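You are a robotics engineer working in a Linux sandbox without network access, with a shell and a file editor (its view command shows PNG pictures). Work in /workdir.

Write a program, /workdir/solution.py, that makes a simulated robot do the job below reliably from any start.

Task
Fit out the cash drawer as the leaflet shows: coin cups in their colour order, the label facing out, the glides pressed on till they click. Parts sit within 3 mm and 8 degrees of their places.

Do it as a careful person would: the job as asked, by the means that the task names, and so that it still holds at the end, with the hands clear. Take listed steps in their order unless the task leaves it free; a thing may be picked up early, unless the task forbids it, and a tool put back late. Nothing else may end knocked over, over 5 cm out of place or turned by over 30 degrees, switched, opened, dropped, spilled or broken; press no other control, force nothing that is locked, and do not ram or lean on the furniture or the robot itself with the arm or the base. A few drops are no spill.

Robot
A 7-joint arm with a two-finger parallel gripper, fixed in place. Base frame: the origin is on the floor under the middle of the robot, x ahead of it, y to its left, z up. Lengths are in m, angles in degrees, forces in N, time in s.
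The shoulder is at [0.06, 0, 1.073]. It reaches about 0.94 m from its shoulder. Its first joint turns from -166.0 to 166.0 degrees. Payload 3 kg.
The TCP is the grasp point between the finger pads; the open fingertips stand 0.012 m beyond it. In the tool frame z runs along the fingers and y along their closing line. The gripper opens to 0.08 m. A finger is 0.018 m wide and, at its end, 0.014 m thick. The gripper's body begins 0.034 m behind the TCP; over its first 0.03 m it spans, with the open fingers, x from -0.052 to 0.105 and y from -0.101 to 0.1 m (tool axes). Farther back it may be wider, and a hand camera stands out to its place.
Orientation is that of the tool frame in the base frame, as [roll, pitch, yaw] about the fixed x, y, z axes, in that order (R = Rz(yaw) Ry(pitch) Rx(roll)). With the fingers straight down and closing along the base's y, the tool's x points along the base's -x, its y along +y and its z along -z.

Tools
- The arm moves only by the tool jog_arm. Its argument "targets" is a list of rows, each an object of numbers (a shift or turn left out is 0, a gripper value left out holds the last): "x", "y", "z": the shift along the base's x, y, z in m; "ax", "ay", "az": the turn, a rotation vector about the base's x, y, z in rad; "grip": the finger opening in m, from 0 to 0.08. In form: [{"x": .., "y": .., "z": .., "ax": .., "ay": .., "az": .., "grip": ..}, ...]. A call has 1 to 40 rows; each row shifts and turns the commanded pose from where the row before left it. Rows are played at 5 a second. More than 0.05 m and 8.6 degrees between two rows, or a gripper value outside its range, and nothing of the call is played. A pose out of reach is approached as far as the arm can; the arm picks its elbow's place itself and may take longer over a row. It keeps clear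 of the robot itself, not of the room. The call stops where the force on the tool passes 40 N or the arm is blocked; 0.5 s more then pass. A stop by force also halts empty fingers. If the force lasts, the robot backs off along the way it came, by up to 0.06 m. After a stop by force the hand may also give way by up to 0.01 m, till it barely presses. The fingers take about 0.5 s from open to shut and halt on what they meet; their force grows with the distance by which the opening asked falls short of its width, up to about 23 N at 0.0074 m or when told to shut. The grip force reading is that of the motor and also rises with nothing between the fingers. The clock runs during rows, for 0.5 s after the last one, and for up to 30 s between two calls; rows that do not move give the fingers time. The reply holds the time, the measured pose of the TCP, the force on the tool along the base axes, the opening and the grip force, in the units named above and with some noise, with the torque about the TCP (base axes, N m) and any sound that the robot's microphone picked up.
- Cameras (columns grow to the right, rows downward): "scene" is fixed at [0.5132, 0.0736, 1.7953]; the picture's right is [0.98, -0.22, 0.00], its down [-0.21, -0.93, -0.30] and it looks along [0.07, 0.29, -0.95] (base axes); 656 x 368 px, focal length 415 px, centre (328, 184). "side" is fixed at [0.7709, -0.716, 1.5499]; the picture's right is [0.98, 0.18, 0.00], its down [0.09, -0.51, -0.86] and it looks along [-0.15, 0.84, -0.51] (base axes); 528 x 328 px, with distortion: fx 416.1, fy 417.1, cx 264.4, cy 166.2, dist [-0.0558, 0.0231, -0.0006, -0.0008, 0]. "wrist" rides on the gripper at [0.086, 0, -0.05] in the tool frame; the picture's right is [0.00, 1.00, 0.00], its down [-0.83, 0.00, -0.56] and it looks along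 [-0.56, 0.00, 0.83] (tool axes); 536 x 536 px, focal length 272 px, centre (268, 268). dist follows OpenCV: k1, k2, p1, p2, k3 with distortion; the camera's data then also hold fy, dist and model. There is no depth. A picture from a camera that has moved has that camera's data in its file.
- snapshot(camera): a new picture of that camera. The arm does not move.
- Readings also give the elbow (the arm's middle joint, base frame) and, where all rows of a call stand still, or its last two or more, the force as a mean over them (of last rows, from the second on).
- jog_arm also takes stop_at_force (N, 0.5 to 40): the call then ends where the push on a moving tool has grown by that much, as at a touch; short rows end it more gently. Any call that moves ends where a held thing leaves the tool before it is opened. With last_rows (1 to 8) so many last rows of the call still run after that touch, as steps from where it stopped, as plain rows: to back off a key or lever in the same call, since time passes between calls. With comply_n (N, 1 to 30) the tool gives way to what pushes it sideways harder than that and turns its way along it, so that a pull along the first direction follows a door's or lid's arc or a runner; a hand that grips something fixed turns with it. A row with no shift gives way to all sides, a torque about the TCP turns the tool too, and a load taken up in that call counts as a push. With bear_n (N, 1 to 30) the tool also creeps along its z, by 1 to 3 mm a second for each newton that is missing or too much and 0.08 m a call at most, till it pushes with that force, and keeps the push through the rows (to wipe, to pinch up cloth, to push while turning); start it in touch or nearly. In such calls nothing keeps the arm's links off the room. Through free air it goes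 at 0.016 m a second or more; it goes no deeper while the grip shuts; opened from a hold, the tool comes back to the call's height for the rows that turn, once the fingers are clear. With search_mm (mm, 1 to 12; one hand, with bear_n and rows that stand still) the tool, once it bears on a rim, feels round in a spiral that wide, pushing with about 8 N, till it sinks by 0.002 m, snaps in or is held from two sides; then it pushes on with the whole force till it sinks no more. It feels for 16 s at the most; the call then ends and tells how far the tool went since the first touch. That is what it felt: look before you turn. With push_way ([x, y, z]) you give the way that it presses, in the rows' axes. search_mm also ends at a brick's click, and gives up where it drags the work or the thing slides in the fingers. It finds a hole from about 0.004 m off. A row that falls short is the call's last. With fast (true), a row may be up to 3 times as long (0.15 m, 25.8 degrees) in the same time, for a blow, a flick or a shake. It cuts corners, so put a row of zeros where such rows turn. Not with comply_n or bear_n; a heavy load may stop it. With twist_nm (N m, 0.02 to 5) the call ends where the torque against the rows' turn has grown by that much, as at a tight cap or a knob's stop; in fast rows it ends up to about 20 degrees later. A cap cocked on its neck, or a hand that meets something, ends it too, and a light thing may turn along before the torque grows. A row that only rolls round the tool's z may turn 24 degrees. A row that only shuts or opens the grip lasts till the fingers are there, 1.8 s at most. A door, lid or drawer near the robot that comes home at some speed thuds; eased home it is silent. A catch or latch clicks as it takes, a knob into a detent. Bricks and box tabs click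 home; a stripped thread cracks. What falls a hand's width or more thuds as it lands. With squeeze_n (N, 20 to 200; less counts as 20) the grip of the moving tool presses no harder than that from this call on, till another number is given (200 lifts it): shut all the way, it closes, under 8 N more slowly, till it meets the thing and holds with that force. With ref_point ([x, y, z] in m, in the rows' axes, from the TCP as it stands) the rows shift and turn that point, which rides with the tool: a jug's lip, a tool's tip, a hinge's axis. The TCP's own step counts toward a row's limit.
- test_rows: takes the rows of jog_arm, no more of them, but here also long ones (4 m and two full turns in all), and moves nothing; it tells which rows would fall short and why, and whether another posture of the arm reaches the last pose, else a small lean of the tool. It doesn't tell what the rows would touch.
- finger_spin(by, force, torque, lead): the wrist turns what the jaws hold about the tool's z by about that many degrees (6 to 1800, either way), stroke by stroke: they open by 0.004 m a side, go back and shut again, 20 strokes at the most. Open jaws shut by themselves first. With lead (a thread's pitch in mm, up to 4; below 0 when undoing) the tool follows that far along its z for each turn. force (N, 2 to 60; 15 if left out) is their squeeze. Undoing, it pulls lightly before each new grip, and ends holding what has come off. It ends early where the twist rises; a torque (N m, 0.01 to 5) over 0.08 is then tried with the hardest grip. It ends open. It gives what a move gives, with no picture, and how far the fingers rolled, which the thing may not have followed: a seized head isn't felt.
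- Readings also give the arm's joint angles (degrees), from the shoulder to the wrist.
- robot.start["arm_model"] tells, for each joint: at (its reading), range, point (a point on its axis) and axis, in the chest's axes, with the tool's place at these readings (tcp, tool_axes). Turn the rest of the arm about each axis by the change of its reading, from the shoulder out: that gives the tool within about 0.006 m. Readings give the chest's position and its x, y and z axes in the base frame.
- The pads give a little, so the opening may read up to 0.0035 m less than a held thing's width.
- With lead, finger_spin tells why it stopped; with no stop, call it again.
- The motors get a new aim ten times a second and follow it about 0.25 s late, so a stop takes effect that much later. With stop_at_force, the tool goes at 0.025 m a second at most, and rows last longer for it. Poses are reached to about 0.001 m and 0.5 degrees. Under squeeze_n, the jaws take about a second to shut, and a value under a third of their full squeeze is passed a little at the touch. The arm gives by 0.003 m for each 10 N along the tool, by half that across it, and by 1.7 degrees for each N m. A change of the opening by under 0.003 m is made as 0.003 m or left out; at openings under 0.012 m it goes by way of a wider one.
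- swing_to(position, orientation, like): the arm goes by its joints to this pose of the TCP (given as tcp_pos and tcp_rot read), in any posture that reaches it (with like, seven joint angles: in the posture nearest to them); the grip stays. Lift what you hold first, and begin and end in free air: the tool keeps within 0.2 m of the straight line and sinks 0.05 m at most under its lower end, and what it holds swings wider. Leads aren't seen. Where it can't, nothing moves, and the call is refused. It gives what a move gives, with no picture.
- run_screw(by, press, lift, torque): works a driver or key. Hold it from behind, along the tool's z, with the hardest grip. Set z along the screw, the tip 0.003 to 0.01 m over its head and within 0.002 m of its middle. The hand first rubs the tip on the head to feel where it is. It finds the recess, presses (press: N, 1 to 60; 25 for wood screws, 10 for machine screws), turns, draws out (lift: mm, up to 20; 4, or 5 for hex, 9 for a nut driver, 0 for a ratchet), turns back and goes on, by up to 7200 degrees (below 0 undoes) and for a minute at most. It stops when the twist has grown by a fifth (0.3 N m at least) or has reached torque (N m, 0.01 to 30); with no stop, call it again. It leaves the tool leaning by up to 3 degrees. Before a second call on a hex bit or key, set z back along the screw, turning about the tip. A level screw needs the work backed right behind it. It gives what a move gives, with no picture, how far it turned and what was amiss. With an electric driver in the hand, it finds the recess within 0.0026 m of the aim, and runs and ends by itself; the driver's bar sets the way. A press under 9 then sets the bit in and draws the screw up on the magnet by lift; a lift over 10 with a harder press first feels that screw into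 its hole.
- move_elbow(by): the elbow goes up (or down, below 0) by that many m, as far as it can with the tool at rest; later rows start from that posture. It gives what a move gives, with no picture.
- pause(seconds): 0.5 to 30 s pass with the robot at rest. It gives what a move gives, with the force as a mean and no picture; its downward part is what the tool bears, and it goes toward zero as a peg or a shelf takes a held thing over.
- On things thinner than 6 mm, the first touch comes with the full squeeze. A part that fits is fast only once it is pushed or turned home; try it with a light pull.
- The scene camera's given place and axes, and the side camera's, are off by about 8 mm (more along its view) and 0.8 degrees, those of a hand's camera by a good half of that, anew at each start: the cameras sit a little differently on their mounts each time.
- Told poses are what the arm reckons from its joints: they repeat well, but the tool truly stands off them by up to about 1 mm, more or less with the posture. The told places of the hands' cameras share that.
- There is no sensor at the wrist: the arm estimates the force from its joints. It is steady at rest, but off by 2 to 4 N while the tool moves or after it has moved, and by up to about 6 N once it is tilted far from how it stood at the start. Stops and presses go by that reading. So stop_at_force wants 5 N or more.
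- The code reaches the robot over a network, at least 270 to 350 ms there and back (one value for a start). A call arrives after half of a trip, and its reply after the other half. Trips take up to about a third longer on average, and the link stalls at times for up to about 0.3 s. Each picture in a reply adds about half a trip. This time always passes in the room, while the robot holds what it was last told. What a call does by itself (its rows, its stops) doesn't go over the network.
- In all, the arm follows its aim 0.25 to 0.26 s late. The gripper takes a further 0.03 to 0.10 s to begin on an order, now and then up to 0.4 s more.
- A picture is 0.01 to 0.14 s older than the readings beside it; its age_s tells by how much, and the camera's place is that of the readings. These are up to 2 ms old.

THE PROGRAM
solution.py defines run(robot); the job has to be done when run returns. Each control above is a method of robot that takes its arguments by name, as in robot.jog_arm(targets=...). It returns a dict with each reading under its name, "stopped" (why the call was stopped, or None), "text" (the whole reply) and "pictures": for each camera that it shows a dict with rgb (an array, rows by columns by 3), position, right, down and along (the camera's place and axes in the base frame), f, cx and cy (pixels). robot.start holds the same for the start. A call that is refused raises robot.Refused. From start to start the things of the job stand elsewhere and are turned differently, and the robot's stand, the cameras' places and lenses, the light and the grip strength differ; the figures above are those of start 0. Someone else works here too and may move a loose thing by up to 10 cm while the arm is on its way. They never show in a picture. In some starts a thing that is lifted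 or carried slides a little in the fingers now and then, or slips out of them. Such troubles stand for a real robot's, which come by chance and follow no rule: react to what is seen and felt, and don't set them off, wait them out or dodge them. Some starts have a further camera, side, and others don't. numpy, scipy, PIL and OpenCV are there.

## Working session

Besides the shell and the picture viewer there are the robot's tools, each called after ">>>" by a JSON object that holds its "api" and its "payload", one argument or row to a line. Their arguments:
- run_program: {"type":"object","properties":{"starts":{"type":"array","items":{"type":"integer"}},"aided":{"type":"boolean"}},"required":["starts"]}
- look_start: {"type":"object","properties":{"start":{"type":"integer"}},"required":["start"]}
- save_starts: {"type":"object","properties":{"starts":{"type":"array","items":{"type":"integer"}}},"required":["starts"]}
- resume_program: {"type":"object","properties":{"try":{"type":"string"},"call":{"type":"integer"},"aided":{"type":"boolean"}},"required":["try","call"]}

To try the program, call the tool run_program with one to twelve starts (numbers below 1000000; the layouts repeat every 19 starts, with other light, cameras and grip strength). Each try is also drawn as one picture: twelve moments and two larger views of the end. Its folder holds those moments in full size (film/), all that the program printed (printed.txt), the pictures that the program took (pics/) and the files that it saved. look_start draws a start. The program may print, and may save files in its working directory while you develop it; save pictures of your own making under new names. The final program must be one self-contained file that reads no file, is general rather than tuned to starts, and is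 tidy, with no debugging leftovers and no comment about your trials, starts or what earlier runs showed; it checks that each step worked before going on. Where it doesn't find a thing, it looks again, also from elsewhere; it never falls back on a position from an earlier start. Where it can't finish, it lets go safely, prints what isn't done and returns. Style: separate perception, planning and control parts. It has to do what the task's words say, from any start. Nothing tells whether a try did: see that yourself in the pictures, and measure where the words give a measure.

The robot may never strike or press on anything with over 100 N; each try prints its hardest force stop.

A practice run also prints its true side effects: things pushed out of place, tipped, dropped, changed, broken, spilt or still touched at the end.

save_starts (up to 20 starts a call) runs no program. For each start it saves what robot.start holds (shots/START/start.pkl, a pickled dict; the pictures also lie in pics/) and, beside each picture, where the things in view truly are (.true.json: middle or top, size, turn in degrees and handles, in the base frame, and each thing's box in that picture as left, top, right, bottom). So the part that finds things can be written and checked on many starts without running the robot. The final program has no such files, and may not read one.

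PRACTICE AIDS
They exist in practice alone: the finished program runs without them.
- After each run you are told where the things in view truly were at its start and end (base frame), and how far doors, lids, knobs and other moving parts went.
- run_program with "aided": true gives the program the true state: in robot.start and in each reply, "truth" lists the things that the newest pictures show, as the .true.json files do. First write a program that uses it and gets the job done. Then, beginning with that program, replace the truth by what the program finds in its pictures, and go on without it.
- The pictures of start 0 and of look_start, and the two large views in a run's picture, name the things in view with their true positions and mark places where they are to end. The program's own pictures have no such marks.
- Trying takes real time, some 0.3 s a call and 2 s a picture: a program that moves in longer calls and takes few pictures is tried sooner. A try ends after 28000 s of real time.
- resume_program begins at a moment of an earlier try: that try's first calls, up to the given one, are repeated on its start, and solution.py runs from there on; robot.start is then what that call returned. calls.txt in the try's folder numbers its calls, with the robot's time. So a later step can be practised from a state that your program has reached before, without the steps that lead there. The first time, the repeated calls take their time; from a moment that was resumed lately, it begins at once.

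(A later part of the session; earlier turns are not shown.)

```bash
cd /workdir && cat src/00_head.py src/80_job.py src/75_hand.py
```

```text
"""Fits out the cash drawer as its leaflet shows.

The program has four parts: the shapes of the things, perception (finding those shapes in
pictures), planning (grasps that the arm can reach and that touch nothing) and control (the arm
and the steps of the job).
"""

import collections
import contextlib
import dataclasses
import functools
import itertools
import math

import cv2
import numpy as np
from scipy.ndimage import map_coordinates
from scipy.optimize import least_squares
from scipy.spatial import ConvexHull, cKDTree
from scipy.spatial.transform import Rotation


class Setback(Exception):
    """A step did not work."""


class NoRoom(Setback):
    """The hand has no room to grip a part where it is."""
# ----------------------------------------------------------------------------
# Control: the steps of the job
# ----------------------------------------------------------------------------

# A view is the point looked at, the heading, the distance and the lean, in the drawer's frame.
OVERVIEW = ((0, -20, 30), 90, 300, 0)
SURVEY = [(AHEAD, ((0, -150, 30), 90, 200, 0)), (None, ((150, -40, 30), 10, 230, 0)),
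          (RIGHT, ((300, -50, 20), 10, 270, -15)), (RIGHT, ((290, -60, 20), 90, 280, -15)),
          (LEAFLET, ((90, 170, 100), 90, 240, 25)),
          (LEFT, ((-290, -60, 20), 90, 280, -15)), (LEFT, ((-300, -50, 20), 180, 280, -15)),
          (None, ((-140, -40, 30), 180, 230, 15)), (AHEAD, ((0, -130, 30), 270, 200, -15))]


class Job:
    """Surveys the bench, then fits the parts one by one."""

    def __init__(self, robot):
        self.arm, self.reach = Arm(robot), Reach(robot.start)
        self.cameras = list(robot.start["pictures"])
        self.bench = Bench(self.arm.picture())
        self.planner = Planner(self.reach, self.bench)
        self.hand = Hand(self.arm, self.planner)
        self.order, self.album = None, []

    def find_drawer(self):
        """Spots the drawer with all cameras, from several stands of the arm if need be, and confirms it from near."""
        arm, reach = self.arm, self.reach
        ahead = reach.bearing(arm.tool[:3, 3])
        for turn in (0, -45, 45, 0, -90, 90):
            for guess in spot_drawer([arm.picture(camera) for camera in self.cameras], reach.shoulder)[:2]:
                self.bench.drawer = guess
                picture = self.hand.look(*OVERVIEW)
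                sight = catch_drawer(picture, guess, 42)
                if sight:
                    return picture, *sight
            stand = reach.posture(hand_pose(apply(upright(*reach.shoulder, ahead + turn), (330, 0, 90)), ahead + turn))
            arm.move(shifted(arm.tool, max(0.0, stand[2] - arm.tool[2, 3]) * Z), 40)
            arm.follow(self.planner.between(reach.posture(arm.tool), stand, 40))
        raise Setback("the drawer was not found")

    def survey(self):
        """Looks at the drawer from all round to measure it and the camera; finds the parts and reads the leaflet."""
        bench, sights = self.bench, [self.find_drawer()]
        overview, seen, _ = sights[0]
        guess, pictures = upright(*seen[:3, 3], yaw_of(seen)), collections.defaultdict(list, {AHEAD: [overview]})
        self.album = [overview]
        for subject, view in SURVEY:
            bench.mount, bench.drawer = calibrate(sights, guess)
            picture = self.hand.look(*view)
            pictures[subject].append(picture)
            self.album += [picture] * (subject is not LEAFLET)
            sight = catch_drawer(picture, bench.drawer, 15)
            if sight:
                sights.append((picture, *sight))
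        bench.mount, bench.drawer = calibrate(sights, guess)
        for picture in itertools.chain(*pictures.values()):
            picture.mounted(bench.mount)
        bench.balance(overview)
        for kind in KINDS:
            bench.search(kind, pictures[kind.store], kind.store)
        self.order = read_cup_order(pictures[LEAFLET][0], bench.drawer, bench.white)

    def read_leaflet(self):
        """Looks at the leaflet from other sides till the cups' order is clear."""
        for x, distance in ((130, 170), (0, 200), (-120, 190), (60, 300)):
            if self.order is None:
                picture = self.hand.look((x, 160, 80), 90, distance, 25)
                self.order = read_cup_order(picture, self.bench.drawer, self.bench.white)
        if self.order is None:
            raise Setback("the cups' order could not be read")

    def views(self, point, distance, count):
        """Pictures of a point of the drawer's frame from several sides."""
        headings = (90, 10, 200) if point[0] > 0 else (90, 180, 340)
        return [self.hand.look(point, heading, distance, -15) for heading in headings[:count]]

    def look_round(self, kind, x, y):
        """Updates what is known of the parts round a place; fallen ones of the kind are looked at from near."""
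        bench, upset = self.bench, kind in self.bench.upset
        region = (x - 220, min(x + 220, RIGHT[1]), max(y - 220, RIGHT[2]), y + 220)
        pictures = self.views((x, y, 20), 280, 2 + upset)
        bench.forget_moved(pictures)
        for other in KINDS:
            if other is not kind and bench.missing(other):
                bench.search(other, pictures, region if other.is_loose else other.store)
        for paint, point in bench.traces(kind, pictures, region) if upset else ():
            if not bench.missing(kind):
                break
            with contextlib.suppress(Setback):
                if bench.identify(kind, self.views(bench.local(point), 190, 3), paint, point):
                    break
        if bench.missing(kind):
            bench.search(kind, pictures, region if kind.is_loose else kind.store)

    def look_for_plate(self, kind):
        """Takes the survey's pictures again, and finds a plate by what has changed."""
        self.bench.search_plates(kind, [(self.hand.look_from(before.tool), before) for before in self.album])

    def find(self, kind, colour):
        """A spare part of a kind; missing ones are looked for under the hand, on their board and then all round."""
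        bench = self.bench
        if kind.is_plate and bench.missing(kind) and bench.lost(kind):
            with contextlib.suppress(Setback):
                self.look_for_plate(kind)
        here, home = bench.local(self.arm.tool[:3, 3])[:2], np.reshape(kind.store, (2, 2)).mean(1)
        around = sorted(grid((-300, 0, 300), (-150, 40)), key=lambda spot: np.linalg.norm(spot - here))
        for looks, spot in enumerate([here, home, *around]):
            if bench.spare(kind, colour) and (looks > 1 or not bench.missing(kind)):
                break
            if looks > 1:
                bench.upset.add(kind)
            with contextlib.suppress(Setback):
                self.look_round(kind, *spot)
        if not bench.spare(kind, colour):
            raise Setback(f"no {kind.name} was found")
        return min(bench.spare(kind, colour), key=lambda part: (bench.troubles(part) - 2.5 * bench.in_drawer(part),
                                                                part.fallen != kind.is_plate,
                                                                np.linalg.norm(part.pose[:3, 3] - self.reach.shoulder)))

    def fetch(self, part, place):
        """Takes a part so that it can go into the place, with a stopover if need be; gives the place as turned."""
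        for _ in range(5):
            goal = self.bench.drawer @ place
            hold = self.planner.hold(part, part.pose, goal)
            grip, target = hold or self.planner.stopover(part, goal)
            if self.hand.sight(part, grip):
                self.hand.take(part, grip, part.kind.width)
                if hold:
                    return inverse(self.bench.drawer) @ target
                self.hand.set_down(target)
        raise Setback(f"the {part.kind.name} could not be taken")

    def seems_home(self, part, place):
        """Looks at a part from above; tells whether it is in its place."""
        self.hand.rise(self.bench.table + place[2, 3] + part.kind.grip[2] + HOVER - self.arm.tool[2, 3])
        picture = self.hand.picture()
        if not self.bench.refit(part, picture):
            return False
        error = change(self.bench.drawer_in(picture) @ place, part.pose)
        return np.linalg.norm(error[:2]) < 3 and abs(error[2]) < 2.5 and np.linalg.norm(error[3:]) < 6

    def press_home(self, part, clicks):
        """Presses a part, harder each time; tells whether it went home, a glide with a click."""
        kind = part.kind
        for force in (kind.push, kind.push + 7.5, kind.push + 15):
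            proud, slide = self.hand.press(part, force)
            if -2.5 < proud < 1.8 and (kind is not GLIDE or self.arm.clicks > clicks):
                return True
            if not -2.5 < proud < 14 or slide > 4:
                return False
        return abs(proud) < 0.7

    def secure(self, part, place, clicks):
        """Brings a part home and checks that by touch; by sight if it is never pressed against a stop."""
        kind = part.kind
        if kind.push and not self.press_home(part, clicks):
            return False
        return self.seems_home(part, place) if kind is LABEL or not kind.push else True

    def attempt(self, part, place):
        """Brings a part a step on: out of a tight spot, to where it can be gripped well, or into its place."""
        hand, planner = self.hand, self.planner
        try:
            if not part.fallen:
                place, clicks = self.fetch(part, place), self.arm.clicks
                hand.insert(place)
                part.fitted = bool(self.secure(part, place, clicks))
                return
            if part.astray and hand.reslot(part, planner.face_grips(part)):
                return
            hand.shift(part, *(planner.laying_out(part) if part.astray else planner.righting(part)))
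        except NoRoom:
            hand.drag(*planner.tug(part))
        self.bench.doubt(part)

    def fit(self, kind, place, colour):
        """Fits one part, and starts over if that goes wrong."""
        trouble = f"the {kind.name} does not sit in its place"
        for _ in range(12):
            part = self.find(kind, colour)
            try:
                self.attempt(part, place)
            except Setback as setback:
                trouble = str(setback)
                self.hand.withdraw()
                self.bench.doubt(part)
            if part.fitted:
                return
        raise Setback(trouble)

    def run(self):
        self.survey()
        self.read_leaflet()
        for kind in KINDS:
            for i, place in enumerate(kind.places):
                self.fit(kind, place, self.order[i] if kind is CUP else None)
        self.hand.travel(self.planner.viewpoint(*OVERVIEW))

    def give_up(self):
        """Lets go safely and comes clear."""
        if self.bench.drawer is not None:
            self.hand.withdraw()

    def undone(self):
        """The parts that are not fitted, in words."""
        counts = {kind: len(kind.places) - sum(p.kind is kind and p.fitted for p in self.bench.parts) for kind in KINDS}
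        return ", ".join(f"{count} {kind.name}{'s' if count > 1 else ''}" for kind, count in counts.items() if count)


def run(robot):
    job = Job(robot)
    try:
        job.run()
    except (Setback, robot.Refused, ValueError, cv2.error) as trouble:
        print(f"Stopped: {trouble}.")
        with contextlib.suppress(Setback, robot.Refused):
            job.give_up()
    print(f"Not fitted: {job.undone()}." if job.undone() else "The drawer is fitted out.")
# ----------------------------------------------------------------------------
# Control: taking, carrying, fitting and pressing a part
# ----------------------------------------------------------------------------

TOUCH = 8.0
CLEAR, HOVER = 40.0, 55.0

# How a part is offered to its place, round by round: the gap at which it is lined up, and the sidesteps tried.
OFFERS = [(2, [(0, 0)]),
          (5, [(0, 0), (0.8, 0), (-0.8, 0), (0, 0.7), (0, -0.7)]),
          (9, [(0, 0), (0.8, 0.7), (-0.8, 0.7), (0.8, -0.7), (-0.8, -0.7), (1.6, 0), (-1.6, 0), (0, 1.4), (0, -1.4)])]


class Hand:
    """The arm among the things on the bench, with the part that it holds."""

    def __init__(self, arm, planner):
        self.arm, self.planner, self.bench = arm, planner, planner.bench
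        self.part = self.held = self.width = None

    def travel(self, goal):
        """Takes the tool, and what it holds, over everything to a pose."""
        body = hand_points(round(self.arm.opening))
        if self.part:
            kind = self.part.kind
            box = grid(*np.linspace(kind.corners.min(0), kind.corners.max(0), 8).T)
            body = np.vstack([body, apply(self.held, box) + kind.slide * Z])
        for tries in range(3):
            arrived = self.arm.follow(self.planner.route(self.arm.tool, goal, body, self.part))
            if self.arm.stopped:
                break
            self.arm.raise_elbow(45 if arrived else 0)
            if arrived:
                return
            if tries:
                self.untangle()
        raise Setback("the arm was stopped on its way")

    def untangle(self):
        """Swings the arm back into its usual posture, high over the drawer's front."""
        above = apply(self.bench.drawer, (0, -150, 260))
        for _ in range(20):
            if self.arm.tool[2, 3] > above[2] - 90:
                bearing = self.planner.reach.bearing(above)
                return self.arm.swing(hand_pose(above, bearing), bearing)
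            self.rise(40, 40)

    def rise(self, by, length=8):
        return self.arm.move(shifted(self.arm.tool, by * Z), length)

    def sink(self, by):
        """Goes down slowly; False at a touch."""
        return self.arm.move(shifted(self.arm.tool, -max(by, 0.0) * Z), 1.5, stop_at_force=TOUCH)

    def approach(self, goal, heights):
        """Comes down to these heights over the goal, one after the other; False at a touch."""
        for height in heights:
            stage = shifted(goal, height * way_out(goal))
            way = (self.arm.tool - stage)[:3, 3] @ way_out(goal)
            if not self.arm.steer(stage, np.clip(way / 4, 1.0, 5.0), stop_at_force=TOUCH):
                return False
        return True

    def line_up(self, goal, within):
        """Backs off and comes in again till the tool stands right at the goal; False at a touch."""
        arm, away = self.arm, self.bench.drawer[:3, :3] @ (3, -1.5, 4)
        for _ in range(8):
            error = change(arm.tool, goal)
            if np.linalg.norm(error[:2]) < within and abs(error[3:]).max() < 0.45:
                break
            aim = moved(arm.tool, error * 0.5)
            if not arm.follow([shifted(aim, away), shifted(aim, away), aim], stop_at_force=TOUCH):
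                return False
        return True

    def picture(self):
        return self.arm.picture().mounted(self.bench.mount)

    def look_from(self, tool):
        self.arm.raise_elbow(20)
        self.travel(tool)
        self.arm.grip(80)
        return self.picture()

    def look(self, *view):
        """A picture of a point of the drawer's frame, from a heading and a distance and with a lean."""
        return self.look_from(self.planner.viewpoint(*view))

    def sight(self, part, grip):
        """Hovers over a part and measures it; tells whether it stands about as was thought."""
        kind = part.kind
        before = part.stance @ grip
        self.travel(shifted(before, HOVER * Z) @ pose(57 * X * (kind is LONG_DIVIDER)))
        self.arm.grip(opening_for(kind.width))
        if not self.bench.refit(part, self.picture()):
            raise Setback(f"the {kind.name} is not where it was")
        return abs(change(before, part.stance @ grip)).max() < 5

    def grasps(self):
        """Whether the fingers stand as far apart as the part is wide."""
        return max(0.35 * self.width, self.width - 4) < self.arm.opening < 1.06 * self.width + 2

    def take(self, part, grip, width):
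        """Comes down on a part, grips it and lifts it a little."""
        arm, kind, goal = self.arm, part.kind, part.stance @ grip
        part.handled, self.width = True, width
        if not part.astray and (part.home is None or not self.bench.in_drawer(part)):
            part.home = part.pose
        if not self.approach(goal, (26, 16, 6, 0)):
            arm.move(shifted(arm.tool, 1.5 * way_out(goal)), 8)
            if (arm.tool - goal)[:3, 3] @ way_out(goal) > 6:
                self.bench.blocked.append(goal)
                raise Setback(f"the fingers met something over the {kind.name}")
        arm.grip(0)
        miss = change(np.eye(4), inverse(arm.tool) @ part.pose @ grip)
        if part.astray:
            self.rise(10, 2)
        if not self.grasps():
            arm.grip(opening_for(width))
            self.bench.blocked.append(goal)
            raise Setback(f"the fingers missed the {kind.name}")
        self.part, self.held = part, offset(miss * (1, 0, 1, 0, 1, 0)) @ inverse(grip)
        if not self.rise(20, 4):
            raise Setback(f"the {kind.name} did not come up")

    def holding(self):
        if self.part and not self.grasps():
            self.part = None
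        return self.part is not None

    def height(self):
        """The height of the held part's foot in the drawer's frame."""
        return (self.arm.tool @ self.held)[2, 3] - self.bench.table

    def confirm_hold(self):
        name = self.part.kind.name
        if not self.holding():
            raise Setback(f"the {name} slipped out")

    def measure(self):
        """Looks at the held part and the drawer together; gives the drawer's pose."""
        part, picture = self.part, self.picture()
        self.confirm_hold()
        if not part.kind.is_long:
            self.held = self.bench.in_hand(part, picture, self.held)
        part.pose = picture.tool @ self.held
        return self.bench.drawer_in(picture)

    def offer(self, goal, gap, lead, lowest):
        """Lines the held part up at a height over a pose, and lowers it till it touches or is down to lowest."""
        level, back = goal[2, 3] - self.bench.table, inverse(self.held)
        x, y, _, turn = lead[0] if lead else (0, 0, 0, 0)
        way = [goal @ pose((x, y, z - level), (0, turn, 0)) @ back for x, y, z, turn in [(x, y, gap, turn), *lead]]
        if self.approach(way[0], (5, 0)) and self.line_up(way[0], self.part.kind.play):
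            stages = zip([self.arm.tool] + way[1:], way[1:])
            self.arm.follow([T for a, b in stages for T in steps(a, b, 1.0, 1.5)], stop_at_force=1.5 * TOUCH)
            self.sink(self.height() - lowest)

    def lower(self, place, mouth, entered, lowest=0.0, lead=()):
        """Lowers the held part toward a place in the drawer's frame, and tries round it till its foot is below entered.

        The long divider's slide in the fingers can't be seen: it is in when it ends twice at one low height.
        """
        kind, lowest, ends = self.part.kind, max(lowest, place[2, 3] - 1.5), []
        for gap, sidesteps in OFFERS:
            above = self.bench.drawer @ shifted(place, (max(RIM, mouth) + 18 - place[2, 3]) * Z)
            self.travel(above @ inverse(self.held))
            drawer = self.measure()
            for x, y in sidesteps:
                self.offer(drawer @ shifted(place, (x, y, 0)), mouth + gap, lead, lowest)
                if self.height() > entered and gap > 5 and x == y == 0 and not kind.is_plate:
                    self.arm.feel(3.0, 10)
                    self.sink(self.height() - lowest)
                self.confirm_hold()
                end, aside = self.height(), np.linalg.norm((self.arm.tool @ self.held - drawer @ place)[:2, 3])
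                again = kind.is_long and end < mouth - 26 and any(abs(end - other) < 0.8 for other in ends)
                if aside < 4.5 and (end < entered or again):
                    return shifted(self.bench.drawer @ place, ((drawer - self.bench.drawer) @ place)[:3, 3] * (1, 1, 0))
                ends.append(end)
                self.rise(mouth + gap + 7 - end, 3)
        raise Setback(f"the {kind.name} does not go in")

    def insert(self, place):
        """Puts the held part into its place in the drawer and lets go."""
        kind = self.part.kind
        self.release(self.lower(place, kind.mouth, kind.entered, kind.lowest, kind.lead))

    def set_down(self, spot):
        """Stands the held part on a board, or in its slot there, and lets go."""
        place = inverse(self.bench.drawer) @ spot
        self.lower(place, place[2, 3] + SLOT_DEPTH, place[2, 3] + 9)
        self.release(spot)

    def reslot(self, part, ways):
        """Puts a fallen plate back in its slot, gripped in the first of these ways that the arm can follow, if any."""
        for tool, opening, grip in ways:
            hover = shifted(tool, HOVER * way_out(tool))
            way = self.planner.route(self.arm.tool, hover, hand_points(80), None) + steps(hover, tool, 30)
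            if self.arm.could_follow(way):
                self.travel(hover)
                self.arm.grip(opening)
                part.pose = tool @ inverse(grip)
                self.take(part, grip, part.kind.width)
                self.square_up(part.home @ pose((0, 6, SLOT_DEPTH)))
                self.set_down(part.home)
                return True
        return False

    def square_up(self, spot):
        """Stands the held plate on a board, which levels it in the fingers and shows how deep they hold it."""
        self.travel(shifted(spot, 25 * Z) @ inverse(self.held))
        touched = not self.sink(45)
        self.confirm_hold()
        if not touched:
            raise Setback(f"the {self.part.kind.name} is not held as was thought")
        T = levelled(self.arm.tool @ self.held, inverse(self.held)[:3, 3])
        self.held = inverse(self.arm.tool) @ shifted(T, (spot - T)[2, 3] * Z)

    def shift(self, part, grip, width, tool):
        """Takes a fallen part, and sets it down with this pose of the tool."""
        self.travel(shifted(part.pose @ grip, HOVER * way_out(part.pose @ grip)))
        self.arm.grip(opening_for(width))
        self.take(part, grip, width)
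        self.travel(shifted(tool, 20 * Z))
        self.confirm_hold()
        self.let_down(23)

    def let_down(self, depth):
        """Lowers the held part till it touches, by this much at most, and lets go."""
        if not self.sink(depth):
            self.rise(2)
        self.arm.grip(self.arm.opening + 4)
        self.arm.rest(1.0)
        self.release(self.arm.tool @ self.held)

    def drag(self, tool, way):
        """Sets the shut fingers on a part with this pose of the tool, and draws it along the way."""
        self.travel(shifted(tool, HOVER * Z))
        self.arm.grip(0)
        if self.approach(tool, (26, 10)) and not self.sink(18):
            self.arm.move(shifted(self.arm.tool, way), 2, bear_n=TOUCH, stop_at_force=2 * TOUCH)
        self.rise(CLEAR)

    def release(self, at):
        """Lets go of the held part, which then has this pose, and rises."""
        self.arm.grip(opening_for(self.width))
        self.part.pose, self.part.astray, self.part = at, False, None
        self.rise(CLEAR)

    def press(self, part, force):
        """Presses on a part with the fingertips; gives how far it then stands above its place, and how far they slid.

        The label only slides in, so they stop just short of loading it.
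        """
        arm, tool = self.arm, self.planner.press_pose(part, self.arm.tool)
        beyond = -1.5 if part.kind is LABEL else force / 2 + 4
        arm.grip(50 if part.kind is PULL else 0)
        arm.move(shifted(tool, (arm.tool[2, 3] - tool[2, 3]) * Z), 8)
        if self.approach(tool, (14,)):
            arm.steer(shifted(tool, -beyond * Z), 1.2, stop_at_force=force)
        else:
            arm.move(shifted(arm.tool, (tool[2, 3] - min(6, beyond) - arm.tool[2, 3]) * Z), 1.2, stop_at_force=force)
        error = change(tool, arm.tool)
        self.rise(25)
        return error[2] - 0.8, np.linalg.norm(error[:2])

    def withdraw(self):
        """Puts back what it holds, and comes up clear of everything."""
        if self.holding():
            try:
                if tilt_of(self.part.home) > 10 or self.part.fallen:
                    raise Setback("the part has no place to go back to")
                self.set_down(self.part.home)
            except Setback:
                if self.holding():
                    self.let_down(self.height())
        self.rise(max(0.0, self.bench.table + SKYLINE + 30 - self.arm.tool[2, 3]))
```

```bash
cd /workdir && cat src/60_planning.py src/70_arm.py
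```

```text
# ----------------------------------------------------------------------------
# Planning: poses that the arm reaches and that touch nothing
# ----------------------------------------------------------------------------

TWIST_RANGE = (-188.0, 98.0)
SKYLINE = 80.0


def hand_pose(position, heading, lean=0.0):
    """Fingers down, the camera looking toward the heading; a lean swings the fingertips that way."""
    return upright(*position, heading) @ pose(turn=(0, 180, 0)) @ pose(turn=(0, -lean, 0))


def tip_depth(lean):
    """How far the fingertips reach below the tool's point."""
    return FINGERTIP * math.cos(math.radians(lean)) + 8 * abs(math.sin(math.radians(lean)))


def way_out(tool):
    """The direction in which open fingers leave a part: up, unless their closing line slopes."""
    return Z if abs(tool[2, 1]) < 0.1 else -tool[:3, 2]


def grip_pose(kind, heading, lean, higher=0.0):
    """The tool's pose in the frame of a part that it holds."""
    x, y, z = kind.grip
    return hand_pose((x, y, max(z, kind.tips + tip_depth(lean)) + higher), heading, lean)


class Reach:
    """What the arm can reach, from the lengths in its model."""

    def __init__(self, start):
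        model = start["arm_model"]
        axes, origin = np.array(start["chest axes"]), 1000 * np.array(start["chest position"])
        points = [*(model["point"][i] for i in (1, 3, 4)), model["tcp"]]
        self.shoulder, elbow, wrist, tcp = 1000 * np.array(points) @ axes + origin
        self.length = np.linalg.norm(elbow - self.shoulder) + np.linalg.norm(wrist - elbow)
        fingers = np.array(model["tool_axes"][2]) @ axes
        self.back, self.aside = (tcp - wrist) @ fingers, np.linalg.norm(np.cross(tcp - wrist, fingers))

    def slack(self, T):
        """How much farther the arm could stretch."""
        x, y, z = seen_from(T, self.shoulder)
        return self.length - math.hypot(math.hypot(x, y) - self.aside, z + self.back)

    def bearing(self, position):
        """The direction of a position from the shoulder, seen from above."""
        return math.degrees(math.atan2(*(position - self.shoulder)[1::-1]))

    def posture(self, T):
        """Position, tilt of the fingers as a rotation vector, and twist of the last joint."""
        axis = np.cross(-Z, T[:3, 2])
        tilt = unit(axis) * math.degrees(math.atan2(np.linalg.norm(axis), -T[2, 2]))
        heading = yaw_of(pose(turn=-tilt) @ T) + 180
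        middle = np.mean(TWIST_RANGE)
        return np.r_[T[:3, 3], tilt, middle + wrap(self.bearing(T[:3, 3]) - heading - middle)]

    def tool(self, posture):
        """The tool's pose in a posture."""
        return moved(hand_pose(posture[:3], self.bearing(posture[:3]) - posture[6]), np.r_[0, 0, 0, posture[3:6]])

    def allows(self, T, slack=3.0):
        return self.slack(T) >= slack and TWIST_RANGE[0] <= self.posture(T)[6] <= TWIST_RANGE[1]


class Planner:
    """Chooses viewpoints, grips and routes among the things on the bench."""

    def __init__(self, reach, bench):
        self.reach, self.bench = reach, bench

    def clearance(self, points, but=None):
        """The distance from points to the nearest thing."""
        least = np.inf
        for shape, T in self.bench.things(but):
            local, corners = seen_from(T, points), np.vstack(shape.corners)
            near = ((local > corners.min(0) - 25) & (local < corners.max(0) + 25)).all(1)
            if near.any():
                least = min(least, shape.distance(local[near]))
        return least

    def viewpoint(self, target, heading, distance, lean=0.0):
        """A pose from which the camera looks at a point of the drawer's frame, about as asked."""
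        hand = hand_points(80)
        choices = grid(span(90, 10), np.arange(0, 45, 5), (0, 30, 60))
        for turn, more, back in choices[np.argsort(abs(choices) @ (1, 1.5, 1))]:
            T = self.bench.drawer @ hand_pose(target, heading + turn, lean + more)
            T = T @ pose(-apply(self.bench.lens, (distance + back) * Z))
            points = apply(T, hand)
            if (self.reach.allows(T, 15) and points[:, 2].min() > self.bench.table + SKYLINE
                    and self.clearance(points) > 20):
                return T
        raise Setback("no viewpoint is within reach")

    def rating(self, T, part, opening, least):
        """The cost of a tool pose at a part; infinite if the arm can't take it or the hand has not the least room."""
        hand = hand_points(opening)
        body = apply(inverse(self.bench.drawer) @ T, hand[hand[:, 2] < -30])
        over_boards = body[body[:, 1] > TABLE_EDGE - 15, 2].min(initial=99) - max(LOOSE)
        if over_boards < least or not self.reach.allows(T):
            return np.inf
        room = min(self.clearance(apply(T, hand), part), over_boards)
        cost = 0.5 * max(0, 25 - self.reach.slack(T)) + 2 * max(0, 5 - room) + 0.02 * abs(self.reach.posture(T)[6])
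        cost += 50 * sum(np.linalg.norm(T[:3, 3] - B[:3, 3]) < 12 and abs(T[:3, 1] @ B[:3, 1]) > 0.87
                         for B in self.bench.blocked)
        return cost if room > least else np.inf

    def hold(self, part, start, goal):
        """The best hold for carrying a part from a pose to a goal pose, which may be None.

        Gives the tool's pose in the part's frame and the goal turned as suits the arm, or None.
        """
        kind, best, least = part.kind, None, np.inf
        turns = np.arange(0, 360, kind.period or 10)

        @functools.cache
        def cost(at_goal, *grip):
            T = (goal if at_goal else levelled(start, kind.grip)) @ grip_pose(kind, *grip)
            if at_goal and kind is LABEL:
                T = shifted(T, max(0.0, self.bench.table + RIM + 18 - T[2, 3]) * Z)
            return self.rating(T, part, opening_for(kind.width), 0.5 if at_goal or goal is None else 2.0)

        ways = [(0.4 * abs(lean) + higher, lean, higher) for lean in span(48, 4) for higher in {0, kind.leeway}]
        for price, *way in sorted(ways):
            for heading in kind.headings if price < least else ():
                first = price + cost(False, heading, *way)
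                for turn in turns if first < least else ():
                    total = first + (0 if goal is None else cost(True, (heading + turn) % 360, *way))
                    if total < least:
                        turned = None if goal is None else goal @ upright(0, 0, 0, turn)
                        best, least = (grip_pose(kind, heading, *way), turned), total
        return best

    def free_spots(self, part):
        """Spots well within the boards' edges with nothing else near, the nearest to a part first."""
        spots = [grid(np.linspace(low[0] + 55, high[0] - 55, 3), np.linspace(low[1] + 55, high[1] - 55, 6), high[2:])
                 for low, high in BOARDS]
        spots = apply(self.bench.drawer, np.vstack(spots))
        free = [spot for spot in spots if self.clearance(spot[None] + Z, part) > 24]
        return sorted(free, key=lambda spot: np.linalg.norm(spot - part.pose[:3, 3]))

    def stopover(self, part, goal):
        """A hold and a free spot for setting a part down where it can be gripped anew for its goal."""
        kind, first = part.kind, self.hold(part, part.pose, None)
        for spot in self.free_spots(part)[:12] if first and kind.is_loose else ():
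            for turn in sorted(span(180, 30), key=abs):
                T = upright(*spot, yaw_of(part.pose) + turn)
                if (self.rating(T @ first[0], part, opening_for(kind.width), 0.5) < 8
                        and self.clearance(apply(T, kind.samples), part) > 6 and self.hold(part, T, goal)):
                    return first[0], T
        raise NoRoom(f"the {kind.name} can't be gripped where it is")

    def off_ground(self, points):
        """The distance from points to the boards, the rack and the drawer's floor."""
        return GROUND.distance(self.bench.local(points))

    def pinches(self, part):
        """(cost, tool pose in the part's frame, width) for each way to grip a fallen part from above."""
        kind, back = part.kind, inverse(part.pose)
        ground = apply(part.pose, kind.corners)[:, 2].min()
        for point, axes, width in kind.pinches:
            point, hand = apply(part.pose, point), hand_points(opening_for(width))
            axes = sorted(np.array(axes) @ back[:3, :3], key=lambda axis: -abs(axis[2]))
            slopes = {round(math.degrees(math.atan2(-x, y)) / 3) * 3: abs(z) for x, y, z in axes if abs(z) < 0.3}
            for (heading, slope), turn, lean in itertools.product(slopes.items(), (0, 180), span(48, 8)):
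                least = max(0.0, ground + 1.5 + tip_depth(lean) - point[2])
                for higher, aside in itertools.product({max(least, up) for up in (0, 5, 9) if least < 10}, (0, -4, 4)):
                    T = hand_pose(point + higher * Z, heading + turn, lean) @ pose(aside * X)
                    if self.off_ground(apply(T, hand)) > 1 and kind.shape.distance(apply(back @ T, hand)) > 0.3:
                        cost = self.rating(T, part, opening_for(width), 0.5)
                        yield cost + 30 * slope + 1.5 * (higher + abs(aside)), back @ T, width

    def righting(self, part):
        """A grip on a fallen part, its width, and a tool pose that stands it on a free spot as upright as can be."""
        ways = [(cost + tilt_of(hand_pose((0, 0, 0), 0, lean) @ inverse(grip)), grip, width, lean)
                for cost, grip, width in self.pinches(part) if cost < np.inf for lean in np.arange(-48, 33, 4)]
        spots = self.free_spots(part)
        for _, grip, width, lean in sorted(ways, key=lambda way: way[0]):
            body, hand = seen_from(grip, part.kind.samples), hand_points(opening_for(width))
            for spot, heading in itertools.product(spots, range(0, 360, 30)):
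                T = hand_pose(spot, heading, lean)
                T = shifted(T, (spot - apply(T @ inverse(grip), part.kind.middle)) * (1, 1, 0))
                T = shifted(T, (spot[2] - apply(T, np.vstack([body, hand[hand[:, 2] > -30]]))[:, 2].min()) * Z)
                if self.rating(T, part, opening_for(width), 4.0) < 8 and self.clearance(apply(T, body), part) > 12:
                    return grip, width, T
        raise NoRoom(f"the fallen {part.kind.name} can't be gripped where it lies")

    def plate_rating(self, T, part, opening, width):
        """The cost of a tool pose at a fallen plate; infinite if the open hand would touch it or what it lies on."""
        apart = apply(T, hand_points(opening))
        both = np.vstack([apart, apply(T, hand_points(width))])
        if (TABLE.distance(self.bench.local(both)) < 0 or self.off_ground(both) < 0
                or part.kind.shape.distance(seen_from(part.pose, apart)) < 1.5):
            return np.inf
        return self.rating(T, part, opening, 0.5)

    def face_grips(self, part):
        """Ways to take a fallen plate by its faces, best first: tool pose, opening, and the grip that comes of it.

        The fingers may stand askew of the plate, which they turn as they shut.
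        """
        kind, ways = part.kind, collections.defaultdict(list)
        length, _, height = kind.size
        choices = itertools.product(span(0.36, 0.09) * length, (28, 20, 15, 13, 11), (0, 180), (0, -15, 15))
        for x, overlap, heading, lean in choices:
            point = (x, 0, max(height + FINGERTIP - overlap, kind.grip[2]))
            grip, at_home = hand_pose(point, heading, lean), None
            for skew in span(45, 15):
                T, opening = part.pose @ about(point, (0, 0, 0, skew, 0, 0)) @ grip, 14 + abs(skew) // 2
                cost = self.plate_rating(T, part, opening, kind.width) if T[2, 2] < 0.2 else np.inf
                if cost < np.inf:
                    at_home = at_home or self.rating(part.home @ grip, part, opening_for(kind.width), 0.5)
                    cost += at_home + 0.3 * (abs(skew) + abs(lean)) + 20 * abs(x) / length - overlap / 2
                    ways[heading, lean, skew, x > 0].append((cost, T, opening, grip))
        best = [min(alike, key=lambda way: way[0]) for alike in ways.values()]
        return [way for cost, *way in sorted(best, key=lambda way: way[0]) if cost < np.inf]

    def edge_grips(self, part):
        """(cost, tool pose in the part's frame, width) for each way to take a lying plate by its edges."""
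        kind, down = part.kind, -np.sign(part.pose[2, 1]) * Y
        spans = [(Z, x) for x in span(0.3, 0.06) * kind.size[0]] + [(X, 0)] * (not kind.is_long)
        for (across, x), side, lean, depth in itertools.product(spans, (1, -1), span(24, 12), (8.6, 5, 2, 0)):
            grip, width = pose(kind.middle + x * X), across @ kind.size
            grip[:3, :3] = np.c_[np.cross(side * across, down), side * across, down]
            T = part.pose @ grip @ pose((depth - tip_depth(lean)) * Z, (0, lean, 0))
            T = hand_pose(T[:3, 3], yaw_of(T) + 180) if tilt_of(T) > 176 else T
            cost = self.plate_rating(T, part, opening_for(width), width)
            cost += 0.5 * abs(lean) + 20 * abs(x) / kind.size[0] - 2 * depth
            if cost < np.inf:
                yield cost, inverse(part.pose) @ T @ pose(2 * Z * (depth < 3)), width

    def laying_out(self, part):
        """A grip on a lying plate's edges, its width, and a tool pose that lays its top over the table's edge."""
        flat = pose((0, 0.61 * part.kind.size[2], 1), (90, 0, 0)) @ upright(0, 0, 0, 180 * (part.pose[2, 1] < 0))
        for _, grip, width in sorted(self.edge_grips(part), key=lambda way: way[0]):
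            for x in (310 - part.kind.size[0] / 10, 260, 230):
                T = self.bench.drawer @ pose((x, TABLE_EDGE, 0), (12, 0, 0)) @ flat @ grip
                if self.rating(T, part, opening_for(width), 2.0) < np.inf:
                    return grip, width, T
        raise NoRoom(f"the fallen {part.kind.name} can't be gripped where it lies")

    def slides(self, part):
        """The shifts, the shortest first, after which a lying plate could be taken by its edges."""
        drawer, start = self.bench.drawer, part.pose
        sides = plate_outline(part.kind, start[None])[0][0]
        ground = cv2.erode(height_map(GROUND.corners, 0), np.ones((3, 3)))
        roll = math.copysign(90, start[2, 1])
        flat = upright(0, 0, 0, yaw_of(start)) @ pose(turn=(roll, 0, 0)) @ pose(-part.kind.middle)

        def passes(way):
            there = seen_from(drawer, sides + way)
            return (ground[cells(there)].max() < there[:, 2].max() + 1 and there[:, 1].mean() > TABLE_EDGE + 20
                    and self.clearance(sides + way, part) > min(self.clearance(sides, part), 0) - 1)

        for way in np.vstack([circle(length, 0, 12) for length in (15, 30, 45, 60, 80)]) @ drawer[:3, :3].T:
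            if all(passes(share * way) for share in (0.25, 0.5, 0.75, 1)):
                there = seen_from(drawer, sides + way)
                part.pose = pose(apply(drawer, (*there.mean(0)[:2], ground[cells(there)].max() + 1))) @ flat
                fits = any(self.edge_grips(part))
                part.pose = start
                if fits:
                    yield way

    def escapes(self, part):
        """The shifts that draw a part into the open, the best first."""
        middle = apply(part.pose, part.kind.middle)

        def room(point):
            return min(self.clearance(point[None], part), self.off_ground(point + circle(0.1, 0, 1)) + 8, 35)

        ways = np.vstack([circle(length, 0, 16) for length in (10, 20, 35)]) @ self.bench.drawer[:3, :3].T
        ways = [way for way in ways
                if all(room(middle + share * way) > room(middle) - 1 for share in (0.25, 0.5, 0.75))]
        return sorted(ways, key=lambda way: 0.05 * np.linalg.norm(way) - room(middle + way))

    def tug(self, part):
        """A pose of the shut fingers on top of a hemmed-in part, and a shift that frees it."""
        body = apply(part.pose, part.kind.shape.corners[0])
        middle, top = body.mean(0), body[:, 2].max()
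        if part.kind.is_plate and abs(part.pose[2, 1]) < 0.7:
            raise Setback(f"the {part.kind.name} can't be gripped where it stands")
        for way in itertools.chain(self.slides(part) if part.kind.is_plate else (), self.escapes(part)):
            for ahead, heading in itertools.product((0, 5), range(0, 360, 15)):
                T = hand_pose((*middle[:2], top + FINGERTIP) + ahead * unit(way), heading)
                if all(self.rating(shifted(T, share * way), part, 0, 0.5) < np.inf for share in (0, 0.5, 1)):
                    return T, way
        raise Setback(f"the {part.kind.name} is hemmed in")

    def press_pose(self, part, tool):
        """The tool, turned as it is, with its fingertips on a part's crown; a thin edge gets one fingertip."""
        low = np.clip(-40 * tool[2, 0], -7, 7)
        aside = 6 if part.kind.width < 5 else 0
        return shifted(tool, apply(part.pose, part.kind.crown) - apply(tool, (low, aside, 12)))

    def relief(self, carried):
        """A map of the heights to keep above, in cells of the drawer's frame; it is low only for a carried part."""
        bench = self.bench
        if carried is None or any(map(bench.missing, KINDS)):
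            return height_map(bench.solids(carried), SKYLINE)
        stores = [grid(kind.store[:2], kind.store[2:], [max(LOOSE) + kind.size[2]]) for kind in KINDS
                  if kind.is_loose and any(part is not carried for part in bench.spare(kind))]
        heights = height_map(bench.solids(carried) + stores, max(LOOSE))
        return cv2.dilate(heights, cv2.getStructuringElement(cv2.MORPH_ELLIPSE, (13, 13))) + 3

    def route(self, start, goal, body, carried):
        """Poses that lead up, across and down to the goal, with the body's points clear of everything."""
        heights, length = self.relief(carried), 20 if carried else 40

        def raised(T):
            points = apply(inverse(self.bench.drawer) @ T, body)
            return shifted(T, max(0.0, (heights[cells(points)] - points[:, 2]).max()) * Z)

        def passable(T):
            return self.reach.slack(T) > 0 and LEAFLET.distance(self.bench.local(apply(T, body))) > 4

        first, last = self.reach.posture(raised(start)), self.reach.posture(raised(goal))
        porch = np.r_[apply(self.bench.drawer, (0, -110, 0))[:2], max(first[2], last[2]), 0, 0, 0]
        leaving, nearing = ([end * (1, 1, 1, 0, 0, 0, 1)] * int(np.linalg.norm(end[3:6]) > 55) for end in (first, last))
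        for detour in ([], [np.r_[porch, first[6]], np.r_[porch, last[6]]]):
            corners = [first, *leaving, *detour, *nearing, last]
            across = [raised(start)]
            across += [raised(T) for a, b in itertools.pairwise(corners) for T in self.between(a, b, length)]
            if all(map(passable, across)):
                break
        legs = [(a, b) for a, b in itertools.pairwise([start, *across, goal]) if np.abs(change(a, b)).max() > 0.3]
        return [T for a, b in legs for T in steps(a, b, length + 2, 8)]

    def between(self, a, b, length):
        """Tool poses on the straight way from one posture to another."""
        way = b - a
        turn = abs(way[6] - wrap(self.reach.bearing(b[:3]) - self.reach.bearing(a[:3])))
        count = max(1, math.ceil(max(np.linalg.norm(way[:3]) / length, math.hypot(turn, *way[3:6]) / 7)))
        return [self.reach.tool(a + way * (i + 1) / count) for i in range(count)]
# ----------------------------------------------------------------------------
# Control: the arm
# ----------------------------------------------------------------------------

class Arm:
    """Moves the tool and keeps the newest readings."""

    def __init__(self, robot):
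        self.robot, self.clicks = robot, 0
        self._read(robot.start)
        self.seat = seen_from(self.tool, 1000 * np.array(robot.start["pictures"]["wrist"]["position"]))

    def _read(self, reply):
        self.tool = pose(1000 * np.array(reply["tcp_pos"]))
        self.tool[:3, :3] = Rotation.from_euler("xyz", reply["tcp_rot"], degrees=True).as_matrix()
        self.opening = 1000 * reply["opening"]
        self.joints = reply["joint angles"]
        self.stopped = reply["stopped"]
        self.fell_short = "out of reach" in reply["text"]
        heard = reply["text"].partition("heard:")[2]
        self.clicks += "snap" in heard or "click" in heard

    def _rows(self, poses):
        ways = [change(a, b) for a, b in itertools.pairwise([self.tool, *poses])]
        rows = [np.r_[way[:3] / 1000, np.radians(way[3:])].tolist() for way in ways]
        return [dict(zip(("x", "y", "z", "ax", "ay", "az"), row)) for row in rows]

    def follow(self, poses, **options):
        """Goes through the poses, one a row; tells whether it came to the end."""
        rows = self._rows(poses)
        for first in range(0, len(rows), 40):
            self._read(self.robot.jog_arm(targets=rows[first:first + 40], **options))
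            if self.stopped or self.fell_short:
                return False
        return True

    def could_follow(self, poses):
        """Whether the arm would get through the poses; it tries 40 of them at most, and the last in any case."""
        sample = poses[::-1][::1 + len(poses) // 41][::-1]
        return "fall short" not in self.robot.test_rows(targets=self._rows(sample))["text"]

    def move(self, goal, length, **options):
        """Goes straight to a pose in rows of this length; tells whether it got there."""
        return self.follow(steps(self.tool, goal, length), **options)

    def steer(self, goal, length, **options):
        """Like move, but leaves the smallest errors alone, since the joints stick and then jump."""
        way, axes = change(self.tool, goal), np.array([unit(goal[:2, 3]), unit(goal[1::-1, 3] * (-1, 1))])
        aside = axes @ way[:2]
        way[:2] = aside * np.select([abs(aside) < 0.25, abs(aside) < 1.5], [0, 0.65], 1) @ axes
        way[3:] *= abs(way[3:]) > 0.3
        return self.move(moved(self.tool, way), length, **options)

    def grip(self, opening):
        if abs(opening - self.opening) > 1 or self.stopped:
            self._read(self.robot.jog_arm(targets=[{"grip": opening / 1000}]))

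    def feel(self, width, force):
        """Bears down and feels round for a hole."""
        self._read(self.robot.jog_arm(targets=[{"z": 0.0}] * 5, bear_n=force, search_mm=width, push_way=[0, 0, -1]))

    def rest(self, seconds=0.5):
        self._read(self.robot.pause(seconds=seconds))

    def raise_elbow(self, swing):
        """Brings the elbow back up if it has swung out by more than this."""
        if abs(self.joints[2]) > swing:
            self._read(self.robot.move_elbow(by=0.15))

    def swing(self, goal, bearing):
        """Goes by the joints to a pose that faces along the bearing, with the elbow up and the wrist straight."""
        turn = Rotation.from_matrix(goal[:3, :3]).as_euler("xyz", degrees=True)
        with contextlib.suppress(self.robot.Refused):
            self._read(self.robot.swing_to(position=(goal[:3, 3] / 1000).tolist(), orientation=turn.tolist(),
                                           like=[bearing, 0, 0, 130, 0, 50, 0]))

    def picture(self, camera="wrist"):
        """A new picture; the hand camera's place is reckoned from the tool's, so that the two agree."""
        self.rest()
        data = self.robot.snapshot(camera=camera)["pictures"][camera]
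        if camera != "wrist":
            return Picture(data)
        return Picture({**data, "position": apply(self.tool, self.seat) / 1000}, self.tool, self.opening)
```

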